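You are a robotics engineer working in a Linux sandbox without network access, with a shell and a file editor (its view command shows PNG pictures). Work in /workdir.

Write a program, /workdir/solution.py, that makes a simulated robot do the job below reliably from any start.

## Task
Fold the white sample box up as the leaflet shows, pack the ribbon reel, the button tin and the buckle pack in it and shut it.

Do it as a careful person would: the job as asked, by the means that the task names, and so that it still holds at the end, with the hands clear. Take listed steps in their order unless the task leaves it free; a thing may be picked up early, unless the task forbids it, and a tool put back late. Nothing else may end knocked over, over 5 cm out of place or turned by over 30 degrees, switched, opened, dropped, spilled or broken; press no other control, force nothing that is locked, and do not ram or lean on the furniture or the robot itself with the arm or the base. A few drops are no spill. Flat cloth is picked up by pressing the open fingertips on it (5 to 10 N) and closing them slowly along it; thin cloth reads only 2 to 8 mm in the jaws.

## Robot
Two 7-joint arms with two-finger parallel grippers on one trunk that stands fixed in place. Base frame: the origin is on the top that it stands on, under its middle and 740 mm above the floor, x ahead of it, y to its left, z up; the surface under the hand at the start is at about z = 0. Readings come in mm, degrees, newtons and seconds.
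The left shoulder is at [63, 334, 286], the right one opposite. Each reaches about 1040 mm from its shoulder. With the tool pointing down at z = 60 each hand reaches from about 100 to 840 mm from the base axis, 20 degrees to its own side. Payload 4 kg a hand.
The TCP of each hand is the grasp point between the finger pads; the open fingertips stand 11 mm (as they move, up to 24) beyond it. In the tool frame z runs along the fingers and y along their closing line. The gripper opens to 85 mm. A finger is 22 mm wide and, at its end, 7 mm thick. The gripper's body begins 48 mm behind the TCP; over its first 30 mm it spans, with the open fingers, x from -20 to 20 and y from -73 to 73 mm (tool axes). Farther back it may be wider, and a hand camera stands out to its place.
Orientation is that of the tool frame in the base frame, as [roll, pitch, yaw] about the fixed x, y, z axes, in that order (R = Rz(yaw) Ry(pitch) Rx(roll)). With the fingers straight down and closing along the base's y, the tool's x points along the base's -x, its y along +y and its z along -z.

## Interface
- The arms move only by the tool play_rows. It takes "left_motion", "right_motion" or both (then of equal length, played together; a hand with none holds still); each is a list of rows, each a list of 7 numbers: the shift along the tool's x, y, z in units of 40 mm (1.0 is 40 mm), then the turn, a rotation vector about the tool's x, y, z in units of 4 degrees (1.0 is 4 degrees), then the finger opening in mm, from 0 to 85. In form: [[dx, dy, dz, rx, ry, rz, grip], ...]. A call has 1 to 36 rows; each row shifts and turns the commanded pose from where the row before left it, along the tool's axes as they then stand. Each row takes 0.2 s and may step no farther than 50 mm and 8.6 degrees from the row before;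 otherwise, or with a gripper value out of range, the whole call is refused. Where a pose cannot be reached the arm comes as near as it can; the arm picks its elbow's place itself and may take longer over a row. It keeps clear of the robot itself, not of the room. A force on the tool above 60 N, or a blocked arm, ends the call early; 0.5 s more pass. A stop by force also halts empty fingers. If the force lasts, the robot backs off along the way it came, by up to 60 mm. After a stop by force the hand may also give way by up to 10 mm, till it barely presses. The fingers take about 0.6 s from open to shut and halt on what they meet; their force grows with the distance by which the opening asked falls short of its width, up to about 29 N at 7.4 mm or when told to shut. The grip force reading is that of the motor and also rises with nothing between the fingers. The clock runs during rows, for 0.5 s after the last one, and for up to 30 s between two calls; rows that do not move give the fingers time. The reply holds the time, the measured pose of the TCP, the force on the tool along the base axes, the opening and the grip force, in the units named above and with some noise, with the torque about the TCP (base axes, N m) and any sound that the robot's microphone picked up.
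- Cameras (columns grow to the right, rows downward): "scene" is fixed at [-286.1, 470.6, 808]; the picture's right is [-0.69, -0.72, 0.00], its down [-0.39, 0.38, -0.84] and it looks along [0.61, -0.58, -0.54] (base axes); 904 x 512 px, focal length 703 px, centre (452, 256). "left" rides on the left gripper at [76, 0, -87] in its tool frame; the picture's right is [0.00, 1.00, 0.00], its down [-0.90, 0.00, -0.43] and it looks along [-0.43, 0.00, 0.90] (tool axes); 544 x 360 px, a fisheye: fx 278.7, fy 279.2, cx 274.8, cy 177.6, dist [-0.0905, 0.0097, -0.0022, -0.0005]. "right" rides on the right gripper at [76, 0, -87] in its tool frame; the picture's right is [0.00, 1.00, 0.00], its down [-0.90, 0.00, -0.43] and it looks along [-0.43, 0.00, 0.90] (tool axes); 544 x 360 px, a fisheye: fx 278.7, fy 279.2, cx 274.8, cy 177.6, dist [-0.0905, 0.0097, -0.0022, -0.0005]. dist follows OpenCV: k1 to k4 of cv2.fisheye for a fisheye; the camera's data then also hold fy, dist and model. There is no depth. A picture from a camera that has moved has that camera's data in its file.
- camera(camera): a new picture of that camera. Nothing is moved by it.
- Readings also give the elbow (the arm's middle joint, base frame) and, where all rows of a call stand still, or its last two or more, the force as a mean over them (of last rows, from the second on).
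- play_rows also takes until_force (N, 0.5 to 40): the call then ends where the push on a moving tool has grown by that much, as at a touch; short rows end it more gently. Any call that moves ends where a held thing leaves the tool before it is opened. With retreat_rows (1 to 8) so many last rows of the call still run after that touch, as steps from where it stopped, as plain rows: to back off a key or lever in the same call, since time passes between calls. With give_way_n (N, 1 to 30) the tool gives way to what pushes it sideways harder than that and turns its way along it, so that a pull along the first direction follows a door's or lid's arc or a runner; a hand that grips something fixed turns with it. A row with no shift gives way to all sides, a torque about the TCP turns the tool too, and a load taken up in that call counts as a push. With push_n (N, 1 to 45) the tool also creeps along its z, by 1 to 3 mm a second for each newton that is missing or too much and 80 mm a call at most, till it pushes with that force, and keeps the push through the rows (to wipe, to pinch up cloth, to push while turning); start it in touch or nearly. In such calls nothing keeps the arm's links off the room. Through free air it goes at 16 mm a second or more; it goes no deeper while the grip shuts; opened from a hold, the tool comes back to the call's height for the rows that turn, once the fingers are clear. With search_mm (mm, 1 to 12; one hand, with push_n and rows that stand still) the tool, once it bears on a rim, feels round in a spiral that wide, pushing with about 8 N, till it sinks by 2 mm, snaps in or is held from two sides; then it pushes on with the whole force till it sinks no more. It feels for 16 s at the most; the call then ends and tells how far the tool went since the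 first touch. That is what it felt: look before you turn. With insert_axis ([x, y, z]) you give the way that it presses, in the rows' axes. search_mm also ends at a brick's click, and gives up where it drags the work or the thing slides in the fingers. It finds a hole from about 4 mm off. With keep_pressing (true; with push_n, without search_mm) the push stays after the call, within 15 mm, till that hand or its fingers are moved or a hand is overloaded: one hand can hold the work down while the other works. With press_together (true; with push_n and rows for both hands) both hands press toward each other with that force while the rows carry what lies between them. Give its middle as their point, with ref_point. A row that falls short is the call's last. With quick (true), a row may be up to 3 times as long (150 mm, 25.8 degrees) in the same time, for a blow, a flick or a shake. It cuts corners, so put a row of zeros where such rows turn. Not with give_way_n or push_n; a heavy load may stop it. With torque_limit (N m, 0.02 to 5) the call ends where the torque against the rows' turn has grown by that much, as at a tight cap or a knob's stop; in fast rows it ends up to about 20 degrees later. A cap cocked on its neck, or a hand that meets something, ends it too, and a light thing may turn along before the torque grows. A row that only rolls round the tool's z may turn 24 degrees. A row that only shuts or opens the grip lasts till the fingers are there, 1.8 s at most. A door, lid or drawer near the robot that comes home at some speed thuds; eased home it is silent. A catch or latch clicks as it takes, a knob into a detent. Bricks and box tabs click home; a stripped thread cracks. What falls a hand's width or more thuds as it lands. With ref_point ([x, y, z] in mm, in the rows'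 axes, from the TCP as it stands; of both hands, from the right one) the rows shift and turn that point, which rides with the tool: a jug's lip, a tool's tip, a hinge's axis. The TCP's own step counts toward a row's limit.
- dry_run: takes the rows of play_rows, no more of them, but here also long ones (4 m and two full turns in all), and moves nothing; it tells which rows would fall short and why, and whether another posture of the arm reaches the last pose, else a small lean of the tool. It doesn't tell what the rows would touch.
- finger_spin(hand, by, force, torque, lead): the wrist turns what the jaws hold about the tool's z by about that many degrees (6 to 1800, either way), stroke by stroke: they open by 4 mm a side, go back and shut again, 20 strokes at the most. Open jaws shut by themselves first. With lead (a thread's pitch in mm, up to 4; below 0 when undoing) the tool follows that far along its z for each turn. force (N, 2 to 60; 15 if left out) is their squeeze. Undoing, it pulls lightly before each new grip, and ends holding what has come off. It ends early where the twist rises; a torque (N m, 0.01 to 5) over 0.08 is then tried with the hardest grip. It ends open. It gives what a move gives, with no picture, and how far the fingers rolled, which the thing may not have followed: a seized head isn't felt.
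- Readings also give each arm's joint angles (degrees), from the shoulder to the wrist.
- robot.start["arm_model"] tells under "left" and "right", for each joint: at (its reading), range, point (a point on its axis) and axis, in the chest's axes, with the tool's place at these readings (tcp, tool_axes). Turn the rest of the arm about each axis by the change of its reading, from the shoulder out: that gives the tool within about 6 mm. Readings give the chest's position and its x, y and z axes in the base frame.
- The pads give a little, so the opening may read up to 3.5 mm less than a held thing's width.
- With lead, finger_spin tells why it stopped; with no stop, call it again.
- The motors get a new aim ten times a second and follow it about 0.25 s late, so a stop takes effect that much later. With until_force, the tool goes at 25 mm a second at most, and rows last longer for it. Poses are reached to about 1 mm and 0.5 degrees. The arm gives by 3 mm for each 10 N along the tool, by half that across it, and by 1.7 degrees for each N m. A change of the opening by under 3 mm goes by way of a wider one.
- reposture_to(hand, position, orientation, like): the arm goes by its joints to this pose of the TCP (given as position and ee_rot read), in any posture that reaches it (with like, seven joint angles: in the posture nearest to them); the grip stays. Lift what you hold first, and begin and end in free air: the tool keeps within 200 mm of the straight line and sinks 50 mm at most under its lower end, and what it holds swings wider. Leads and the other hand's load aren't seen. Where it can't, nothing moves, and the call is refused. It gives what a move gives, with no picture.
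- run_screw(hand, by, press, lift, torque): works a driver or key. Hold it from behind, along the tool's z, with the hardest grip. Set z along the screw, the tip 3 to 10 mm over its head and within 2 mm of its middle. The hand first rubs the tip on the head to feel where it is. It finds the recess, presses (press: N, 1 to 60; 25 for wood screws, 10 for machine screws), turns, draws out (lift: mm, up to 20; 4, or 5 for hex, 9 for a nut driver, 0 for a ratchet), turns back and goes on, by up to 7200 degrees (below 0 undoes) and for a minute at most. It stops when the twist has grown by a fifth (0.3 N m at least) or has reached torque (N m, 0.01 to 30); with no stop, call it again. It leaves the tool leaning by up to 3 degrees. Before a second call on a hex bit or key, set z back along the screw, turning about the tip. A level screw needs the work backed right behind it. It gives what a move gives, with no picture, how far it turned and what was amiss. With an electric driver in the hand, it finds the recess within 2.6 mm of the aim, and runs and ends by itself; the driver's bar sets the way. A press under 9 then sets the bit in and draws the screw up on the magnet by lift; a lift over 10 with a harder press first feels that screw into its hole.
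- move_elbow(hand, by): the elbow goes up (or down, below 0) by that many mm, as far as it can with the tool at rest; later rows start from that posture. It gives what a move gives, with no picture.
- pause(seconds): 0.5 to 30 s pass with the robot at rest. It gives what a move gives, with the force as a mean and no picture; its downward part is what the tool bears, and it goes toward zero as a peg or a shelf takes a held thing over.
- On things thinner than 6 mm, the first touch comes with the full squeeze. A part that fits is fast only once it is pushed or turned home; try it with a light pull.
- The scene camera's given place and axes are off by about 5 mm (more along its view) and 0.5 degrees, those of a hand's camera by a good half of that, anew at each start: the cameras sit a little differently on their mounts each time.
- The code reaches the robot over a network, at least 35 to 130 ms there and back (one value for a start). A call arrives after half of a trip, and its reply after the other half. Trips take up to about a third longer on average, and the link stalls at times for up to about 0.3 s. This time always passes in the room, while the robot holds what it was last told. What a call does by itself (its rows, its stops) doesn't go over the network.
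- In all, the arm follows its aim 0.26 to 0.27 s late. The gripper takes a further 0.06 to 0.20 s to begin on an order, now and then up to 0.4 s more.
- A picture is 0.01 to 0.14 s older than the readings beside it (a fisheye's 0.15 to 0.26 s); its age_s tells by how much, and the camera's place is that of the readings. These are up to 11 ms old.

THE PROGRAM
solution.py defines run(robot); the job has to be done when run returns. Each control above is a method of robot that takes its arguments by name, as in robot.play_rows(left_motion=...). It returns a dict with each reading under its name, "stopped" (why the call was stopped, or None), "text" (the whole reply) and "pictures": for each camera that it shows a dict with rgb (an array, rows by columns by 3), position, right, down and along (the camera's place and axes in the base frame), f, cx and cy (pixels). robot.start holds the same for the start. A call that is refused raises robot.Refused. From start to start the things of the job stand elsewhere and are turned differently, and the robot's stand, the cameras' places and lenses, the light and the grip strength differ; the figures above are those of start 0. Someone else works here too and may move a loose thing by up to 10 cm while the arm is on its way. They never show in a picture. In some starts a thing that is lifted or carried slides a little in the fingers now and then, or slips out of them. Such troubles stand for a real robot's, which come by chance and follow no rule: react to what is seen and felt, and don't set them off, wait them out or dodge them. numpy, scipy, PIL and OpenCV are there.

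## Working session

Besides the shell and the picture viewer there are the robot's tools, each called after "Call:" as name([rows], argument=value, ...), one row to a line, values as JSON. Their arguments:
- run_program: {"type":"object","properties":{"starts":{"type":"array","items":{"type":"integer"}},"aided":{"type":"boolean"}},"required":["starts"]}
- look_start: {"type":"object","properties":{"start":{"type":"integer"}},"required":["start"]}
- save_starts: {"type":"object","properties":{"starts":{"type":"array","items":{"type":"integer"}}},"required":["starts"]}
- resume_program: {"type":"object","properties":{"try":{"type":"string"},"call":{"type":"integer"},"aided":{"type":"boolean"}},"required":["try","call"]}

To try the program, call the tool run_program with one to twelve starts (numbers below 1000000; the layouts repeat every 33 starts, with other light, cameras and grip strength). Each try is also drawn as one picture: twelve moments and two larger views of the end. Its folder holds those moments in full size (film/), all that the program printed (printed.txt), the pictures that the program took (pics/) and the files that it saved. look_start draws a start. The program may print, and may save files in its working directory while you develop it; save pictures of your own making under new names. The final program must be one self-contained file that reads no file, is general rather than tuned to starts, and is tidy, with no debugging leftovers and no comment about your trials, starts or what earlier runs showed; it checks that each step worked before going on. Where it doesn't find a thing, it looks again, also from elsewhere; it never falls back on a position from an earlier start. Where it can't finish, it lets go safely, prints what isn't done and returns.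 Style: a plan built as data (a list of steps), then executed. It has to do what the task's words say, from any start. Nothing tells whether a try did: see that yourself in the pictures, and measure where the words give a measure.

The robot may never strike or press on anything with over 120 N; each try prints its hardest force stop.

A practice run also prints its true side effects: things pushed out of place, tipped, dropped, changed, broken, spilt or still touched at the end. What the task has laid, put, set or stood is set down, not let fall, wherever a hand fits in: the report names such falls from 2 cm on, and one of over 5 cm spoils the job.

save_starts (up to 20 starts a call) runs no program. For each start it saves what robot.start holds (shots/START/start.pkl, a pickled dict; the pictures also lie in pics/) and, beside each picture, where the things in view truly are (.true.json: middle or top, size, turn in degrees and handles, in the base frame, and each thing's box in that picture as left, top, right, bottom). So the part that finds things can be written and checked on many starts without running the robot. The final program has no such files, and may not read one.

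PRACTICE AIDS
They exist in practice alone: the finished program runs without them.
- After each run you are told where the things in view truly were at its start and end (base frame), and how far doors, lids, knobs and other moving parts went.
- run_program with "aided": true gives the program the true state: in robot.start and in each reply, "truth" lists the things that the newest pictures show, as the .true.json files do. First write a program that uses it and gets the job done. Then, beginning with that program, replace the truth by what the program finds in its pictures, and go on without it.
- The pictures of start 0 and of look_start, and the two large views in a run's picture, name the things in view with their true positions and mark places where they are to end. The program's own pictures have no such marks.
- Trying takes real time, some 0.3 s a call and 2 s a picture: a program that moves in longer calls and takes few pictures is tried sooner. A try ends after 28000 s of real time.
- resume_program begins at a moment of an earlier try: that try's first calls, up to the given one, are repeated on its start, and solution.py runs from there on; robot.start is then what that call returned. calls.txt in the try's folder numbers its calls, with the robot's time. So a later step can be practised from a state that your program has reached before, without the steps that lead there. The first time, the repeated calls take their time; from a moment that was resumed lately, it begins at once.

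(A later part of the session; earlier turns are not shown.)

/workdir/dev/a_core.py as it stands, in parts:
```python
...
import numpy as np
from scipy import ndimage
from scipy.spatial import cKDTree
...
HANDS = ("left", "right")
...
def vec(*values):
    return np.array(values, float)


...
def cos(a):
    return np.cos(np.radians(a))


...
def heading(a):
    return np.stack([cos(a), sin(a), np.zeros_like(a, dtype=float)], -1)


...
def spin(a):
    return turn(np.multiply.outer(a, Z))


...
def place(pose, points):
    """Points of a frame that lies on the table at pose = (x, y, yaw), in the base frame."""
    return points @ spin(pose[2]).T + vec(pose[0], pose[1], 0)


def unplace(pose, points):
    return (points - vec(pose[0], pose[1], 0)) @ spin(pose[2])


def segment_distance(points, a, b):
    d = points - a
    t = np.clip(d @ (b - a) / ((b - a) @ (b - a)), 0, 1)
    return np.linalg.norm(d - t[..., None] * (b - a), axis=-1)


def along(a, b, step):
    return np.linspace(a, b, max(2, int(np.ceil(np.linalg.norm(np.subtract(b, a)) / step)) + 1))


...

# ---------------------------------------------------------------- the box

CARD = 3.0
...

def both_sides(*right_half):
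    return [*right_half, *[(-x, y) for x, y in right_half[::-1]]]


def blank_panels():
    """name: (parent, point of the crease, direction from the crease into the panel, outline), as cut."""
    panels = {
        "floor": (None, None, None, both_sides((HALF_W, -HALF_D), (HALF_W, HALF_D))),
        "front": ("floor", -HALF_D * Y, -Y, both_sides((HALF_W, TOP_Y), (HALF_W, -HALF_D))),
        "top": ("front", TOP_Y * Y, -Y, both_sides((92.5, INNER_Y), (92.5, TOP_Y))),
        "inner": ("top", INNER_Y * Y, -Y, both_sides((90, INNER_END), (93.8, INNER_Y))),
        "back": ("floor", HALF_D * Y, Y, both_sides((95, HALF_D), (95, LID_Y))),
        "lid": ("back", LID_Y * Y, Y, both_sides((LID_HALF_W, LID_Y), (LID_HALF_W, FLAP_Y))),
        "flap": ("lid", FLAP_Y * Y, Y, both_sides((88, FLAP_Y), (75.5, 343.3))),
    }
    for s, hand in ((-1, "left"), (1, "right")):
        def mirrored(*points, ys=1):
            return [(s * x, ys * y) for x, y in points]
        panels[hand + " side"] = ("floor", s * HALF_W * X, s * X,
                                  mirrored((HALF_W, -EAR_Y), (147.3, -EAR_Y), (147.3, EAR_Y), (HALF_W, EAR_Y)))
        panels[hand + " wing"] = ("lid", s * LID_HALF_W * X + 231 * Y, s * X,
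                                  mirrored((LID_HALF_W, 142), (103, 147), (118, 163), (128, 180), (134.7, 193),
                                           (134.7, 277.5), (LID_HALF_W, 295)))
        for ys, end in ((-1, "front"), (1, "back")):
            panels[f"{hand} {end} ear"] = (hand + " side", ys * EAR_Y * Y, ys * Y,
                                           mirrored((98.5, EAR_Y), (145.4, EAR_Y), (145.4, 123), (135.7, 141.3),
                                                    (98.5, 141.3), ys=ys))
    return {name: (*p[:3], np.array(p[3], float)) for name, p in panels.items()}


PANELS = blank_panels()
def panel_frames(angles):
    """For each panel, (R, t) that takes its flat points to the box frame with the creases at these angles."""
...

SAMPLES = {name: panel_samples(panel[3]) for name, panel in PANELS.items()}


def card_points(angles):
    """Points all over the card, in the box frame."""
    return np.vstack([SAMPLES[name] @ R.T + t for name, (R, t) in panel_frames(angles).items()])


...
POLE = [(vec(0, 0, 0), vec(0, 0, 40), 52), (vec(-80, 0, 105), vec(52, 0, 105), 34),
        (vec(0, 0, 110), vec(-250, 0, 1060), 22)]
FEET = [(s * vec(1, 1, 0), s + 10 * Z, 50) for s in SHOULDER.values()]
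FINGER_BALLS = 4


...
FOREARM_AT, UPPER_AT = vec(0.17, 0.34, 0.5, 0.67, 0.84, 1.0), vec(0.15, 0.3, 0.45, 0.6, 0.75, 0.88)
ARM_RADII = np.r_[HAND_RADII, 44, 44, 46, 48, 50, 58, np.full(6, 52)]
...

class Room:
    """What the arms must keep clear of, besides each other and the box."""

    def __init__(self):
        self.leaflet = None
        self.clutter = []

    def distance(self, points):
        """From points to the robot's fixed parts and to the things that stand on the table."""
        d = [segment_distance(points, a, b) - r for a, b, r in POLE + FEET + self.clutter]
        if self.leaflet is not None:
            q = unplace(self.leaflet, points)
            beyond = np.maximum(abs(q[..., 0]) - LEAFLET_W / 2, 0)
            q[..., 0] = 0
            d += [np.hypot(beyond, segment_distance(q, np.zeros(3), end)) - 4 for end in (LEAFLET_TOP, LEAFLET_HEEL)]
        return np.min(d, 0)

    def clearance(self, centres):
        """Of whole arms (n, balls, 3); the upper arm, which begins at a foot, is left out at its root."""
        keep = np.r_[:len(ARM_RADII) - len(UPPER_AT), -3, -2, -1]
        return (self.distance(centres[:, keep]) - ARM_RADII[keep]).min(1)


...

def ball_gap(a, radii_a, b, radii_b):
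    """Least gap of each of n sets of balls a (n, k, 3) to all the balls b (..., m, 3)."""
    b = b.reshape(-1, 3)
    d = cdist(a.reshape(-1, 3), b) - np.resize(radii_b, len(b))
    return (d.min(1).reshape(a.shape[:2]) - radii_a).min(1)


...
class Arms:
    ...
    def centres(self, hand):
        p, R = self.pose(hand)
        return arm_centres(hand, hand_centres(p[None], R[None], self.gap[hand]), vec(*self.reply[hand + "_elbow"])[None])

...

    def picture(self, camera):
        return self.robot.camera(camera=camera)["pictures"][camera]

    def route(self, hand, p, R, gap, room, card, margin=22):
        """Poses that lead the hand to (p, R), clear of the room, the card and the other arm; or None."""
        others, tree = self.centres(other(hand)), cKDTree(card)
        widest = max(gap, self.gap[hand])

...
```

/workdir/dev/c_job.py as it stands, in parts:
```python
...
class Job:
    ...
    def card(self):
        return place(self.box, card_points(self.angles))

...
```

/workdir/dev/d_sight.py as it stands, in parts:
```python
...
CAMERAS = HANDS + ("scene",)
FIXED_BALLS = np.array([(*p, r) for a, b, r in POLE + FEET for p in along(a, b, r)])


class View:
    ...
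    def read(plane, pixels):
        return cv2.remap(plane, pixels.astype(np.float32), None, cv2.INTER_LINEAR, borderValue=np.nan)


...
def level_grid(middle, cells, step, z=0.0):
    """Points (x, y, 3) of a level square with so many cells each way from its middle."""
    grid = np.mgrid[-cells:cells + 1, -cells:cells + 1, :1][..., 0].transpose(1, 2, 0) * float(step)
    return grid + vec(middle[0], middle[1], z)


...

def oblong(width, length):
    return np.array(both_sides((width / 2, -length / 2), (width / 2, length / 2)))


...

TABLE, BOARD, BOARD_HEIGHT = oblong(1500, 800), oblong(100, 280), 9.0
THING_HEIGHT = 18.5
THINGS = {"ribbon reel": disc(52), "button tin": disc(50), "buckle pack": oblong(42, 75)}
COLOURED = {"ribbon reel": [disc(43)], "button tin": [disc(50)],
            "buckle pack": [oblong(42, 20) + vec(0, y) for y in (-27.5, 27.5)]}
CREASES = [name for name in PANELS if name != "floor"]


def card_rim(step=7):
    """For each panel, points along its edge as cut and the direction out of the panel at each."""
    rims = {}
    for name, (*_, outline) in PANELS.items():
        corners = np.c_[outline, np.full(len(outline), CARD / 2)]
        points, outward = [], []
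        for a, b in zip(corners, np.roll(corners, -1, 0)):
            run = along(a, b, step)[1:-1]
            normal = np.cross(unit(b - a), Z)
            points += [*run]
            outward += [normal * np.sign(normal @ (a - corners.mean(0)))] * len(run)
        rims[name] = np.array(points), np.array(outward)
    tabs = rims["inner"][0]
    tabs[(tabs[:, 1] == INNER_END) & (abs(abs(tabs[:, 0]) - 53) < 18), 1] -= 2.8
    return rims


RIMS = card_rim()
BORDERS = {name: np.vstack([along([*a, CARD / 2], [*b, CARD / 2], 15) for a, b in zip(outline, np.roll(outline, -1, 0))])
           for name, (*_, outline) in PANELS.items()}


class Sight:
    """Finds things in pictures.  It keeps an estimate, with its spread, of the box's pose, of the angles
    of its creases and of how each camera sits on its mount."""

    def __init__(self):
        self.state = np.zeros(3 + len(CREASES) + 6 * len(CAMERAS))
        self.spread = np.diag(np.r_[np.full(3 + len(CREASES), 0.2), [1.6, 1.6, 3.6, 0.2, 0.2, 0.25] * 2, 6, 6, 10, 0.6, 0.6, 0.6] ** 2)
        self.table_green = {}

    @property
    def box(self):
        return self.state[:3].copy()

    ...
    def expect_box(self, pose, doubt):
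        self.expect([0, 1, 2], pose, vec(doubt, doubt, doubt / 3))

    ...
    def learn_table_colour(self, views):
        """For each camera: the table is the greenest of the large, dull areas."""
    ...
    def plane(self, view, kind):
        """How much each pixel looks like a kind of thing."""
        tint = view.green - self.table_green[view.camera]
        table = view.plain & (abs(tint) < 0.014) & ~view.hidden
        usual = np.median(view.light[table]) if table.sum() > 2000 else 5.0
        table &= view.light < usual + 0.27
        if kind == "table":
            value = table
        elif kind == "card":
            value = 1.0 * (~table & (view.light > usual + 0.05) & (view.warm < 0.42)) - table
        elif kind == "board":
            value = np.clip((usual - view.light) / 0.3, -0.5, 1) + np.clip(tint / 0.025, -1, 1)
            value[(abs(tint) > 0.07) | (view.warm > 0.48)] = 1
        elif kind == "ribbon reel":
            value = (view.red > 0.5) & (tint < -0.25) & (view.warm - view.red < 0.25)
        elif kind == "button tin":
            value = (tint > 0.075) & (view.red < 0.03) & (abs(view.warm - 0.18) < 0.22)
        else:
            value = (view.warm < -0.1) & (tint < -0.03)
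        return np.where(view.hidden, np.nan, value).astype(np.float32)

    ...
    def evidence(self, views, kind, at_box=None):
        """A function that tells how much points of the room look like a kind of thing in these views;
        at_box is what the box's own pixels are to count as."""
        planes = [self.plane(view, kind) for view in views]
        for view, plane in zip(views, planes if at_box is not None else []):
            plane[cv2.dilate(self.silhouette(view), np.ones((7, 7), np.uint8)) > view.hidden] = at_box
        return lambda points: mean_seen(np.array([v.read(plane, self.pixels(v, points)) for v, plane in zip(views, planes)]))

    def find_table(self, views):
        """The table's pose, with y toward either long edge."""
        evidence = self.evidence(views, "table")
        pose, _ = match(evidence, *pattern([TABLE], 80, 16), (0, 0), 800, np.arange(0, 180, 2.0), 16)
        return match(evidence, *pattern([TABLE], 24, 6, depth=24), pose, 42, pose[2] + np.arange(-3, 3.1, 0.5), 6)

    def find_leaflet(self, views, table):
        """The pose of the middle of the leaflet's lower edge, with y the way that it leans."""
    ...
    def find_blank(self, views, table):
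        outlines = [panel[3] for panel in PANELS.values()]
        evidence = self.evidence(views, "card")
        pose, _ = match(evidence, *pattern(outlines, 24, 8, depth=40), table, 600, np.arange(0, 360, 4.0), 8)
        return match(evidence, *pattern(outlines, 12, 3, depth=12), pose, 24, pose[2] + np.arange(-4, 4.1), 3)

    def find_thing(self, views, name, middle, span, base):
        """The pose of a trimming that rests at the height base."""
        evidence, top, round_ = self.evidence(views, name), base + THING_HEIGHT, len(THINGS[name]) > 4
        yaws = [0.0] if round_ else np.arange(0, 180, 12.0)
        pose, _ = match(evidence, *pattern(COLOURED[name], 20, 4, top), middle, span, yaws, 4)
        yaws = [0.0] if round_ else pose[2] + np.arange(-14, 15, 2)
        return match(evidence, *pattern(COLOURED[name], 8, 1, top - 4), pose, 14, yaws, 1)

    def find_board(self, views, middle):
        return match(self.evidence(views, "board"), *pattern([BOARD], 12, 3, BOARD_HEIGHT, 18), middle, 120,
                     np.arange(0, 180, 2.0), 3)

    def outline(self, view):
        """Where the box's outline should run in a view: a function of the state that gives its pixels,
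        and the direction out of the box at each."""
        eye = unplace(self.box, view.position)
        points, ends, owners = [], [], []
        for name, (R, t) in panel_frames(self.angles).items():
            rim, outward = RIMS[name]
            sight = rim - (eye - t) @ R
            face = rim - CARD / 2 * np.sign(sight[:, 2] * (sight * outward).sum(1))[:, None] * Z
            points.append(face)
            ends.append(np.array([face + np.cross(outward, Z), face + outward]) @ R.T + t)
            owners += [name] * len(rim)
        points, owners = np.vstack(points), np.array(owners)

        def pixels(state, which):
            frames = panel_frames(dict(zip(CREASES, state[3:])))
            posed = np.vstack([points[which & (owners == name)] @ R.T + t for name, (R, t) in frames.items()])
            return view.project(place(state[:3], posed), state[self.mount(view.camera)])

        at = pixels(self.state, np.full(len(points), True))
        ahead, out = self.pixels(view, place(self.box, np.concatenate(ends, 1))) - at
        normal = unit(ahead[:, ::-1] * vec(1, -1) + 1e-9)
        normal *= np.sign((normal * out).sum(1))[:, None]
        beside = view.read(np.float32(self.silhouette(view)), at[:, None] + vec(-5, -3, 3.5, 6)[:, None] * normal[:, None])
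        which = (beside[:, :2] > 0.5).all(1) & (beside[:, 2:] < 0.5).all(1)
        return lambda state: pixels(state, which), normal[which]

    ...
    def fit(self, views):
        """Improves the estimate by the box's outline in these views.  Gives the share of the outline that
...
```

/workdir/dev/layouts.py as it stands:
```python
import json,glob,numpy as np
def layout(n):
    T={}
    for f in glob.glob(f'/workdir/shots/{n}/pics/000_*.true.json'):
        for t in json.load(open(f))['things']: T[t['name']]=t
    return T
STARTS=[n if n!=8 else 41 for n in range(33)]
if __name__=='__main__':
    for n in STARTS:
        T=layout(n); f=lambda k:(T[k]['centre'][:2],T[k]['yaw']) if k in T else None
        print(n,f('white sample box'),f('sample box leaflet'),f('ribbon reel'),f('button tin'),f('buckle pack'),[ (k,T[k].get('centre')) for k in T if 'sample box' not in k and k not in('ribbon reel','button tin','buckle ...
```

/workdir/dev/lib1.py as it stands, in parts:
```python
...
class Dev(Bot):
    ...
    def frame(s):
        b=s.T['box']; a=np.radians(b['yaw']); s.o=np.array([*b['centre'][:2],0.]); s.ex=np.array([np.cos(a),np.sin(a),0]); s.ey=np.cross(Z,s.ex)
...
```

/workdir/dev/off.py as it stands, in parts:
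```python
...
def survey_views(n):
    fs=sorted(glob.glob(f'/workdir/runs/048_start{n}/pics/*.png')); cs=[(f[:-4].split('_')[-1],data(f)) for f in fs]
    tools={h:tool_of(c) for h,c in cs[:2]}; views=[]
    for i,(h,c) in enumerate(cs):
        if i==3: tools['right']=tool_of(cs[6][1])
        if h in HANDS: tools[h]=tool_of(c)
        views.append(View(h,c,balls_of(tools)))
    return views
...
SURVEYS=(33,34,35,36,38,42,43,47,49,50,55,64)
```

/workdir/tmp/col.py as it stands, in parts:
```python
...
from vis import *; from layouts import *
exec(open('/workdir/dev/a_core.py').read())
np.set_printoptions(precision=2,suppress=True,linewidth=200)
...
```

View /workdir/tmp/col.png

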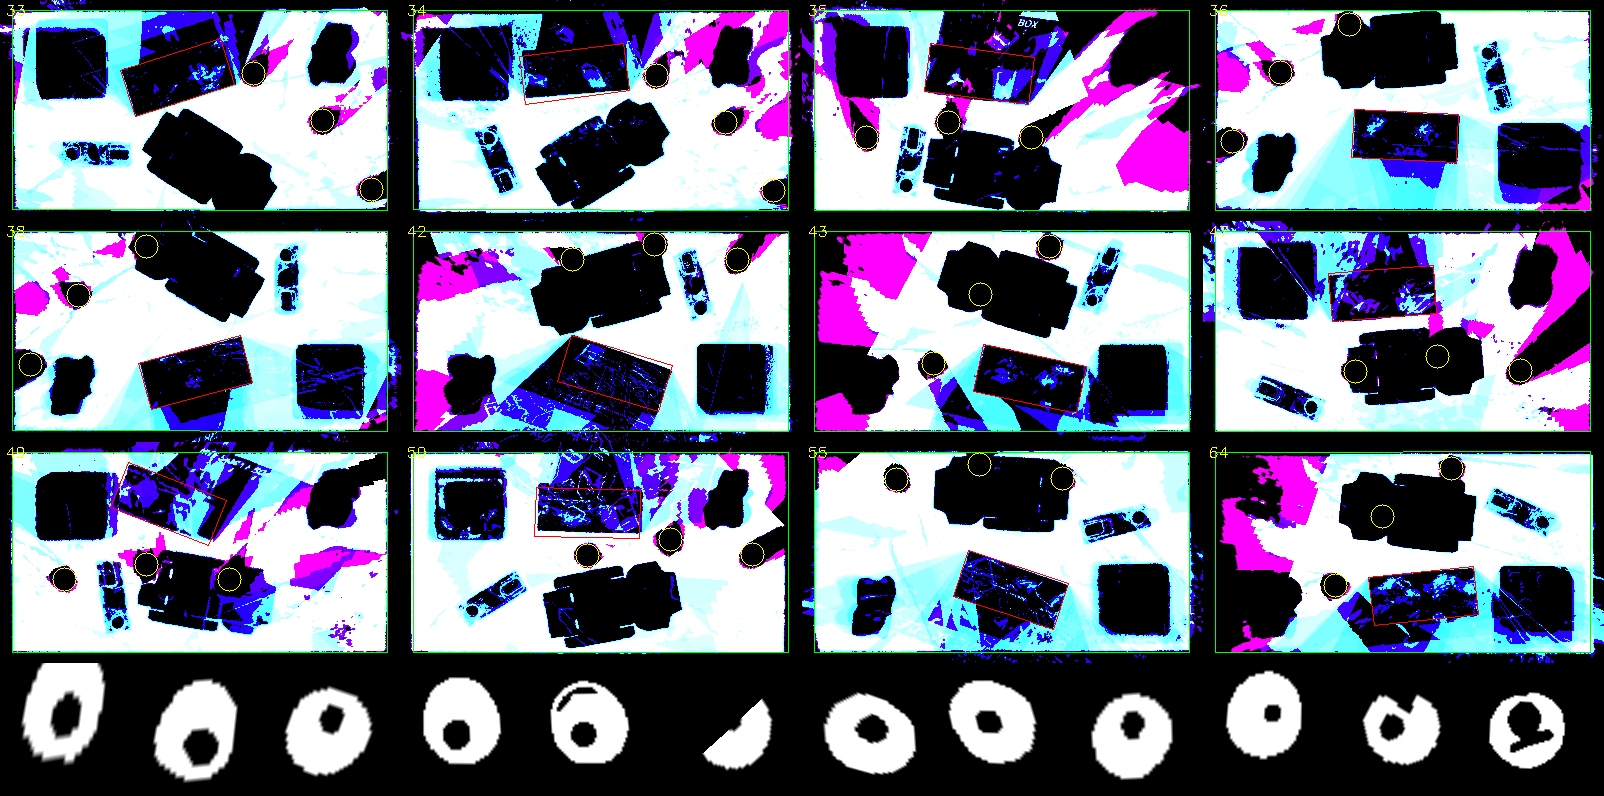

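```bash
cd /workdir; cp -r dev dev_old; python3 - <<'E'
s=open('dev/a_core.py').read()
a=s.index('class Room:'); b=s.index('def ball_gap')
s=s[:a]+'''TABLE, BOARD, BOARD_HEIGHT = oblong(1500, 800), oblong(100, 280), 9.0
LEAFLET_W, LEAFLET_TOP, LEAFLET_HEEL = 420, vec(0, 135, 265), vec(0, 193, 0)
THING_HEIGHT, CLUTTER_HEIGHT = 18.5, 110.0


class Room:
    """Distances to what the arms and the box must keep clear of.  The wall is behind the table's +y edge."""

    STEP, CORNER, CELLS = 12.0, vec(-840, -1200, 0), (166, 201, 76)

    def __init__(self, table, leaflet, board, clutter):
        self.table, self.board = table, board
        grid = np.moveaxis(np.indices(self.CELLS), 0, -1) * self.STEP + self.CORNER
        ground, z = grid[:, :, :1], grid[:1, :1, :, 2]
        wall = TABLE[:, 1].max() + 5 - unplace(table, ground)[..., 1]
        low = [(oblong_distance(BOARD, unplace(board, ground)), BOARD_HEIGHT + THING_HEIGHT),
               (cKDTree(clutter).query(ground)[0] - 10, CLUTTER_HEIGHT)]
        q = unplace(leaflet, grid)
        aside = np.maximum(abs(q[..., 0]) - LEAFLET_W / 2, 0)
        q[..., 0] = 0
        tent = np.hypot(aside, np.min([segment_distance(q, np.zeros(3), end) for end in (LEAFLET_TOP, LEAFLET_HEEL)], 0)) - 5
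        self.plan = np.min([wall, tent[:, :, :1], *(d for d, _ in low)], 0)[..., 0]
        self.space = np.minimum(tent, wall)
        for d, height in low:
            self.space = np.minimum(self.space, np.hypot(np.maximum(d, 0), np.maximum(z - height, 0)))
        for a, b, r in POLE + FEET:
            self.space = np.minimum(self.space, segment_distance(grid, a, b) - r)

    def look_up(self, field, points):
        cells = np.moveaxis((points - self.CORNER) / self.STEP, -1, 0)[:field.ndim]
        return ndimage.map_coordinates(field, cells, order=1, mode="nearest")

    def clearance(self, centres, skip=0):
        """Of whole arms (n, balls, 3), but for their first balls and the root of the upper arm."""
        keep = np.r_[skip:len(ARM_RADII) - len(UPPER_AT), -3, -2, -1]
        return (self.look_up(self.space, centres[:, keep]) - ARM_RADII[keep]).min(1)

    def card_clearance(self, poses, card):
        """Of points of the box at many poses.  Flat card passes under the robot's feet."""
        flat = card[:, 2] < CARD + 2
        return np.hstack([self.look_up(self.plan, place_each(poses, card[flat])),
                          self.look_up(self.space, place_each(poses, card[~flat]))]).min(1)

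    def on_table(self, poses, points):
        """How far the points lie within the table's edges, at many poses of the box."""
        return -oblong_distance(TABLE, unplace(self.table, place_each(poses, points))).max(1)


'''+s[b:]
s=s.replace('''def unplace(''','''def place_each(poses, points):
    return points @ spin(poses[:, 2]).transpose(0, 2, 1) + poses[:, None] * vec(1, 1, 0)


def unplace(''')
s=s.replace('''# ---------------------------------------------------------------- the box
''','''def both_sides(*right_half):
    return [*right_half, *[(-x, y) for x, y in right_half[::-1]]]


def oblong(width, length):
    return np.array(both_sides((width / 2, -length / 2), (width / 2, length / 2)))


def oblong_distance(outline, points):
    beyond = abs(points[..., :2]) - outline.max(0)
    return np.linalg.norm(np.maximum(beyond, 0), axis=-1) + np.minimum(beyond.max(-1), 0)


def disc(width):
    return width / 2 * heading(np.arange(0, 360, 15))[:, :2]


# ---------------------------------------------------------------- the box
''')
s=s.replace('''def both_sides(*right_half):
    return [*right_half, *[(-x, y) for x, y in right_half[::-1]]]


def blank_panels''','def blank_panels')
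s=s.replace('''def card_points(angles):
    """Points all over the card, in the box frame."""
    return np.vstack([SAMPLES[name] @ R.T + t for name, (R, t) in panel_frames(angles).items()])
''','''BORDERS = {name: np.vstack([along([*a, CARD / 2], [*b, CARD / 2], 25)[1:] for a, b in zip(outline, np.roll(outline, -1, 0))])
           for name, (*_, outline) in PANELS.items()}


def card_points(angles, samples=SAMPLES):
    """Points all over the card, or along the panels' borders, in the box frame."""
    return np.vstack([samples[name] @ R.T + t for name, (R, t) in panel_frames(angles).items()])
''').replace('''in PANELS.items()}


BORDERS''','''in PANELS.items()}
BORDERS''')
s=s.replace('from scipy import ndimage','from scipy import ndimage, sparse')
s=s.replace('''    def picture(self, camera):
        return self.robot.camera(camera=camera)["pictures"][camera]
''','''    def picture(self, camera):
        return self.robot.camera(camera=camera)["pictures"][camera]

    def balls(self):
        """Balls (x, y, z, radius) that cover the whole robot."""
        return np.vstack([FIXED_BALLS, *(np.c_[self.centres(hand)[0], ARM_RADII] for hand in HANDS)])
''')
s=s.replace('FINGER_BALLS = 4\n','FIXED_BALLS = np.array([(*p, r) for a, b, r in POLE + FEET for p in along(a, b, r)])\nFINGER_BALLS = 4\n')
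open('dev/a_core.py','w').write(s)

s=open('dev/d_sight.py').read()
s=s.replace('FIXED_BALLS = np.array([(*p, r) for a, b, r in POLE + FEET for p in along(a, b, r)])\n','')
a=s.index('def oblong('); b=s.index('THINGS = {')
s=s[:a]+s[b:]
a=s.index('BORDERS = {'); b=s.index('\n\nclass Sight')
s=s[:a]+s[b:]
s=s.replace('''            value = (tint > 0.075) & (view.red < 0.03) & (abs(view.warm - 0.18) < 0.22)
''','''            value = ndimage.binary_fill_holes((tint > 0.075) & (view.red < 0.03) & (abs(view.warm - 0.18) < 0.22))
''')
s=s.replace('top - 4), pose','top - 6), pose')
s=s.replace('''    def outline(self, view):''','''    def find_clutter(self, views, table, board):
        """Points of the table that it is covered at, by other things than the box and the board."""
        grid = place(table, level_grid((0, 0), 125, 6))
        covered = self.evidence(views, "table")(grid) < 0.08
        known = (cKDTree(place(self.box, card_points({}))).query(grid)[0] < 20) | (oblong_distance(BOARD, unplace(board, grid)) < 15)
        known |= np.min([segment_distance(grid, a, b) - r for a, b, r in POLE + FEET], 0) < 15
        covered &= ~known & (oblong_distance(TABLE, unplace(table, grid)) < 0)
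        return grid[ndimage.binary_opening(covered, np.ones((7, 7)))]

    def outline(self, view):''')
open('dev/d_sight.py','w').write(s)
E
cat > tmp/t5.py <<'E'
exec(open('/workdir/dev/off.py').read())
tiles=[]
for n in SURVEYS:
    views=survey_views(n); S=Sight(); S.learn_table_colour(views)
    table,_=S.find_table(views); box,_=S.find_blank(views,table); S.expect_box(box,10); S.fit(views); leaf,_=S.find_leaflet(views,table)
    if cos(leaf[2]-table[2])<0: table[2]+=180
    things={k:S.find_thing(views,k,table,750,9)[0] for k in THINGS}
    board,_=S.find_board(views,np.mean(list(things.values()),0)); clutter=S.find_clutter(views,table,board)
    clutter=clutter[oblong_distance(oblong(LEAFLET_W,193),unplace(leaf,clutter)-LEAFLET_HEEL/2)>30]
    pickle.dump(dict(table=table,leaflet=leaf,board=board,clutter=clutter,things=things,box=S.box),open(f'tmp/room{n%33}.pkl','wb'))
    t0=time.time(); room=Room(table,leaf,board,clutter); print(n,time.time()-t0)
    G=place(table,level_grid((0,0),200,4)[:,90:311])
    im=np.dstack([room.look_up(room.plan,G),room.look_up(room.space,G+20*Z),room.look_up(room.space,G+120*Z)]).transpose(1,0,2)[::-1]
    tiles.append((np.clip(im,0,40)*6).astype(np.uint8))
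cv2.imwrite('tmp/col.png',np.vstack([np.hstack(tiles[i:i+4]) for i in range(0,12,4)]))
E
python3 tmp/t5.py
```

```text
33 1.2899870872497559
34 1.1025855541229248
35 1.0855116844177246
36 1.0549206733703613
38 1.0386412143707275
42 1.040243148803711
43 1.0543386936187744
47 1.2172935009002686
49 1.0456714630126953
50 1.2572526931762695
55 1.1155943870544434
64 1.0764045715332031
```

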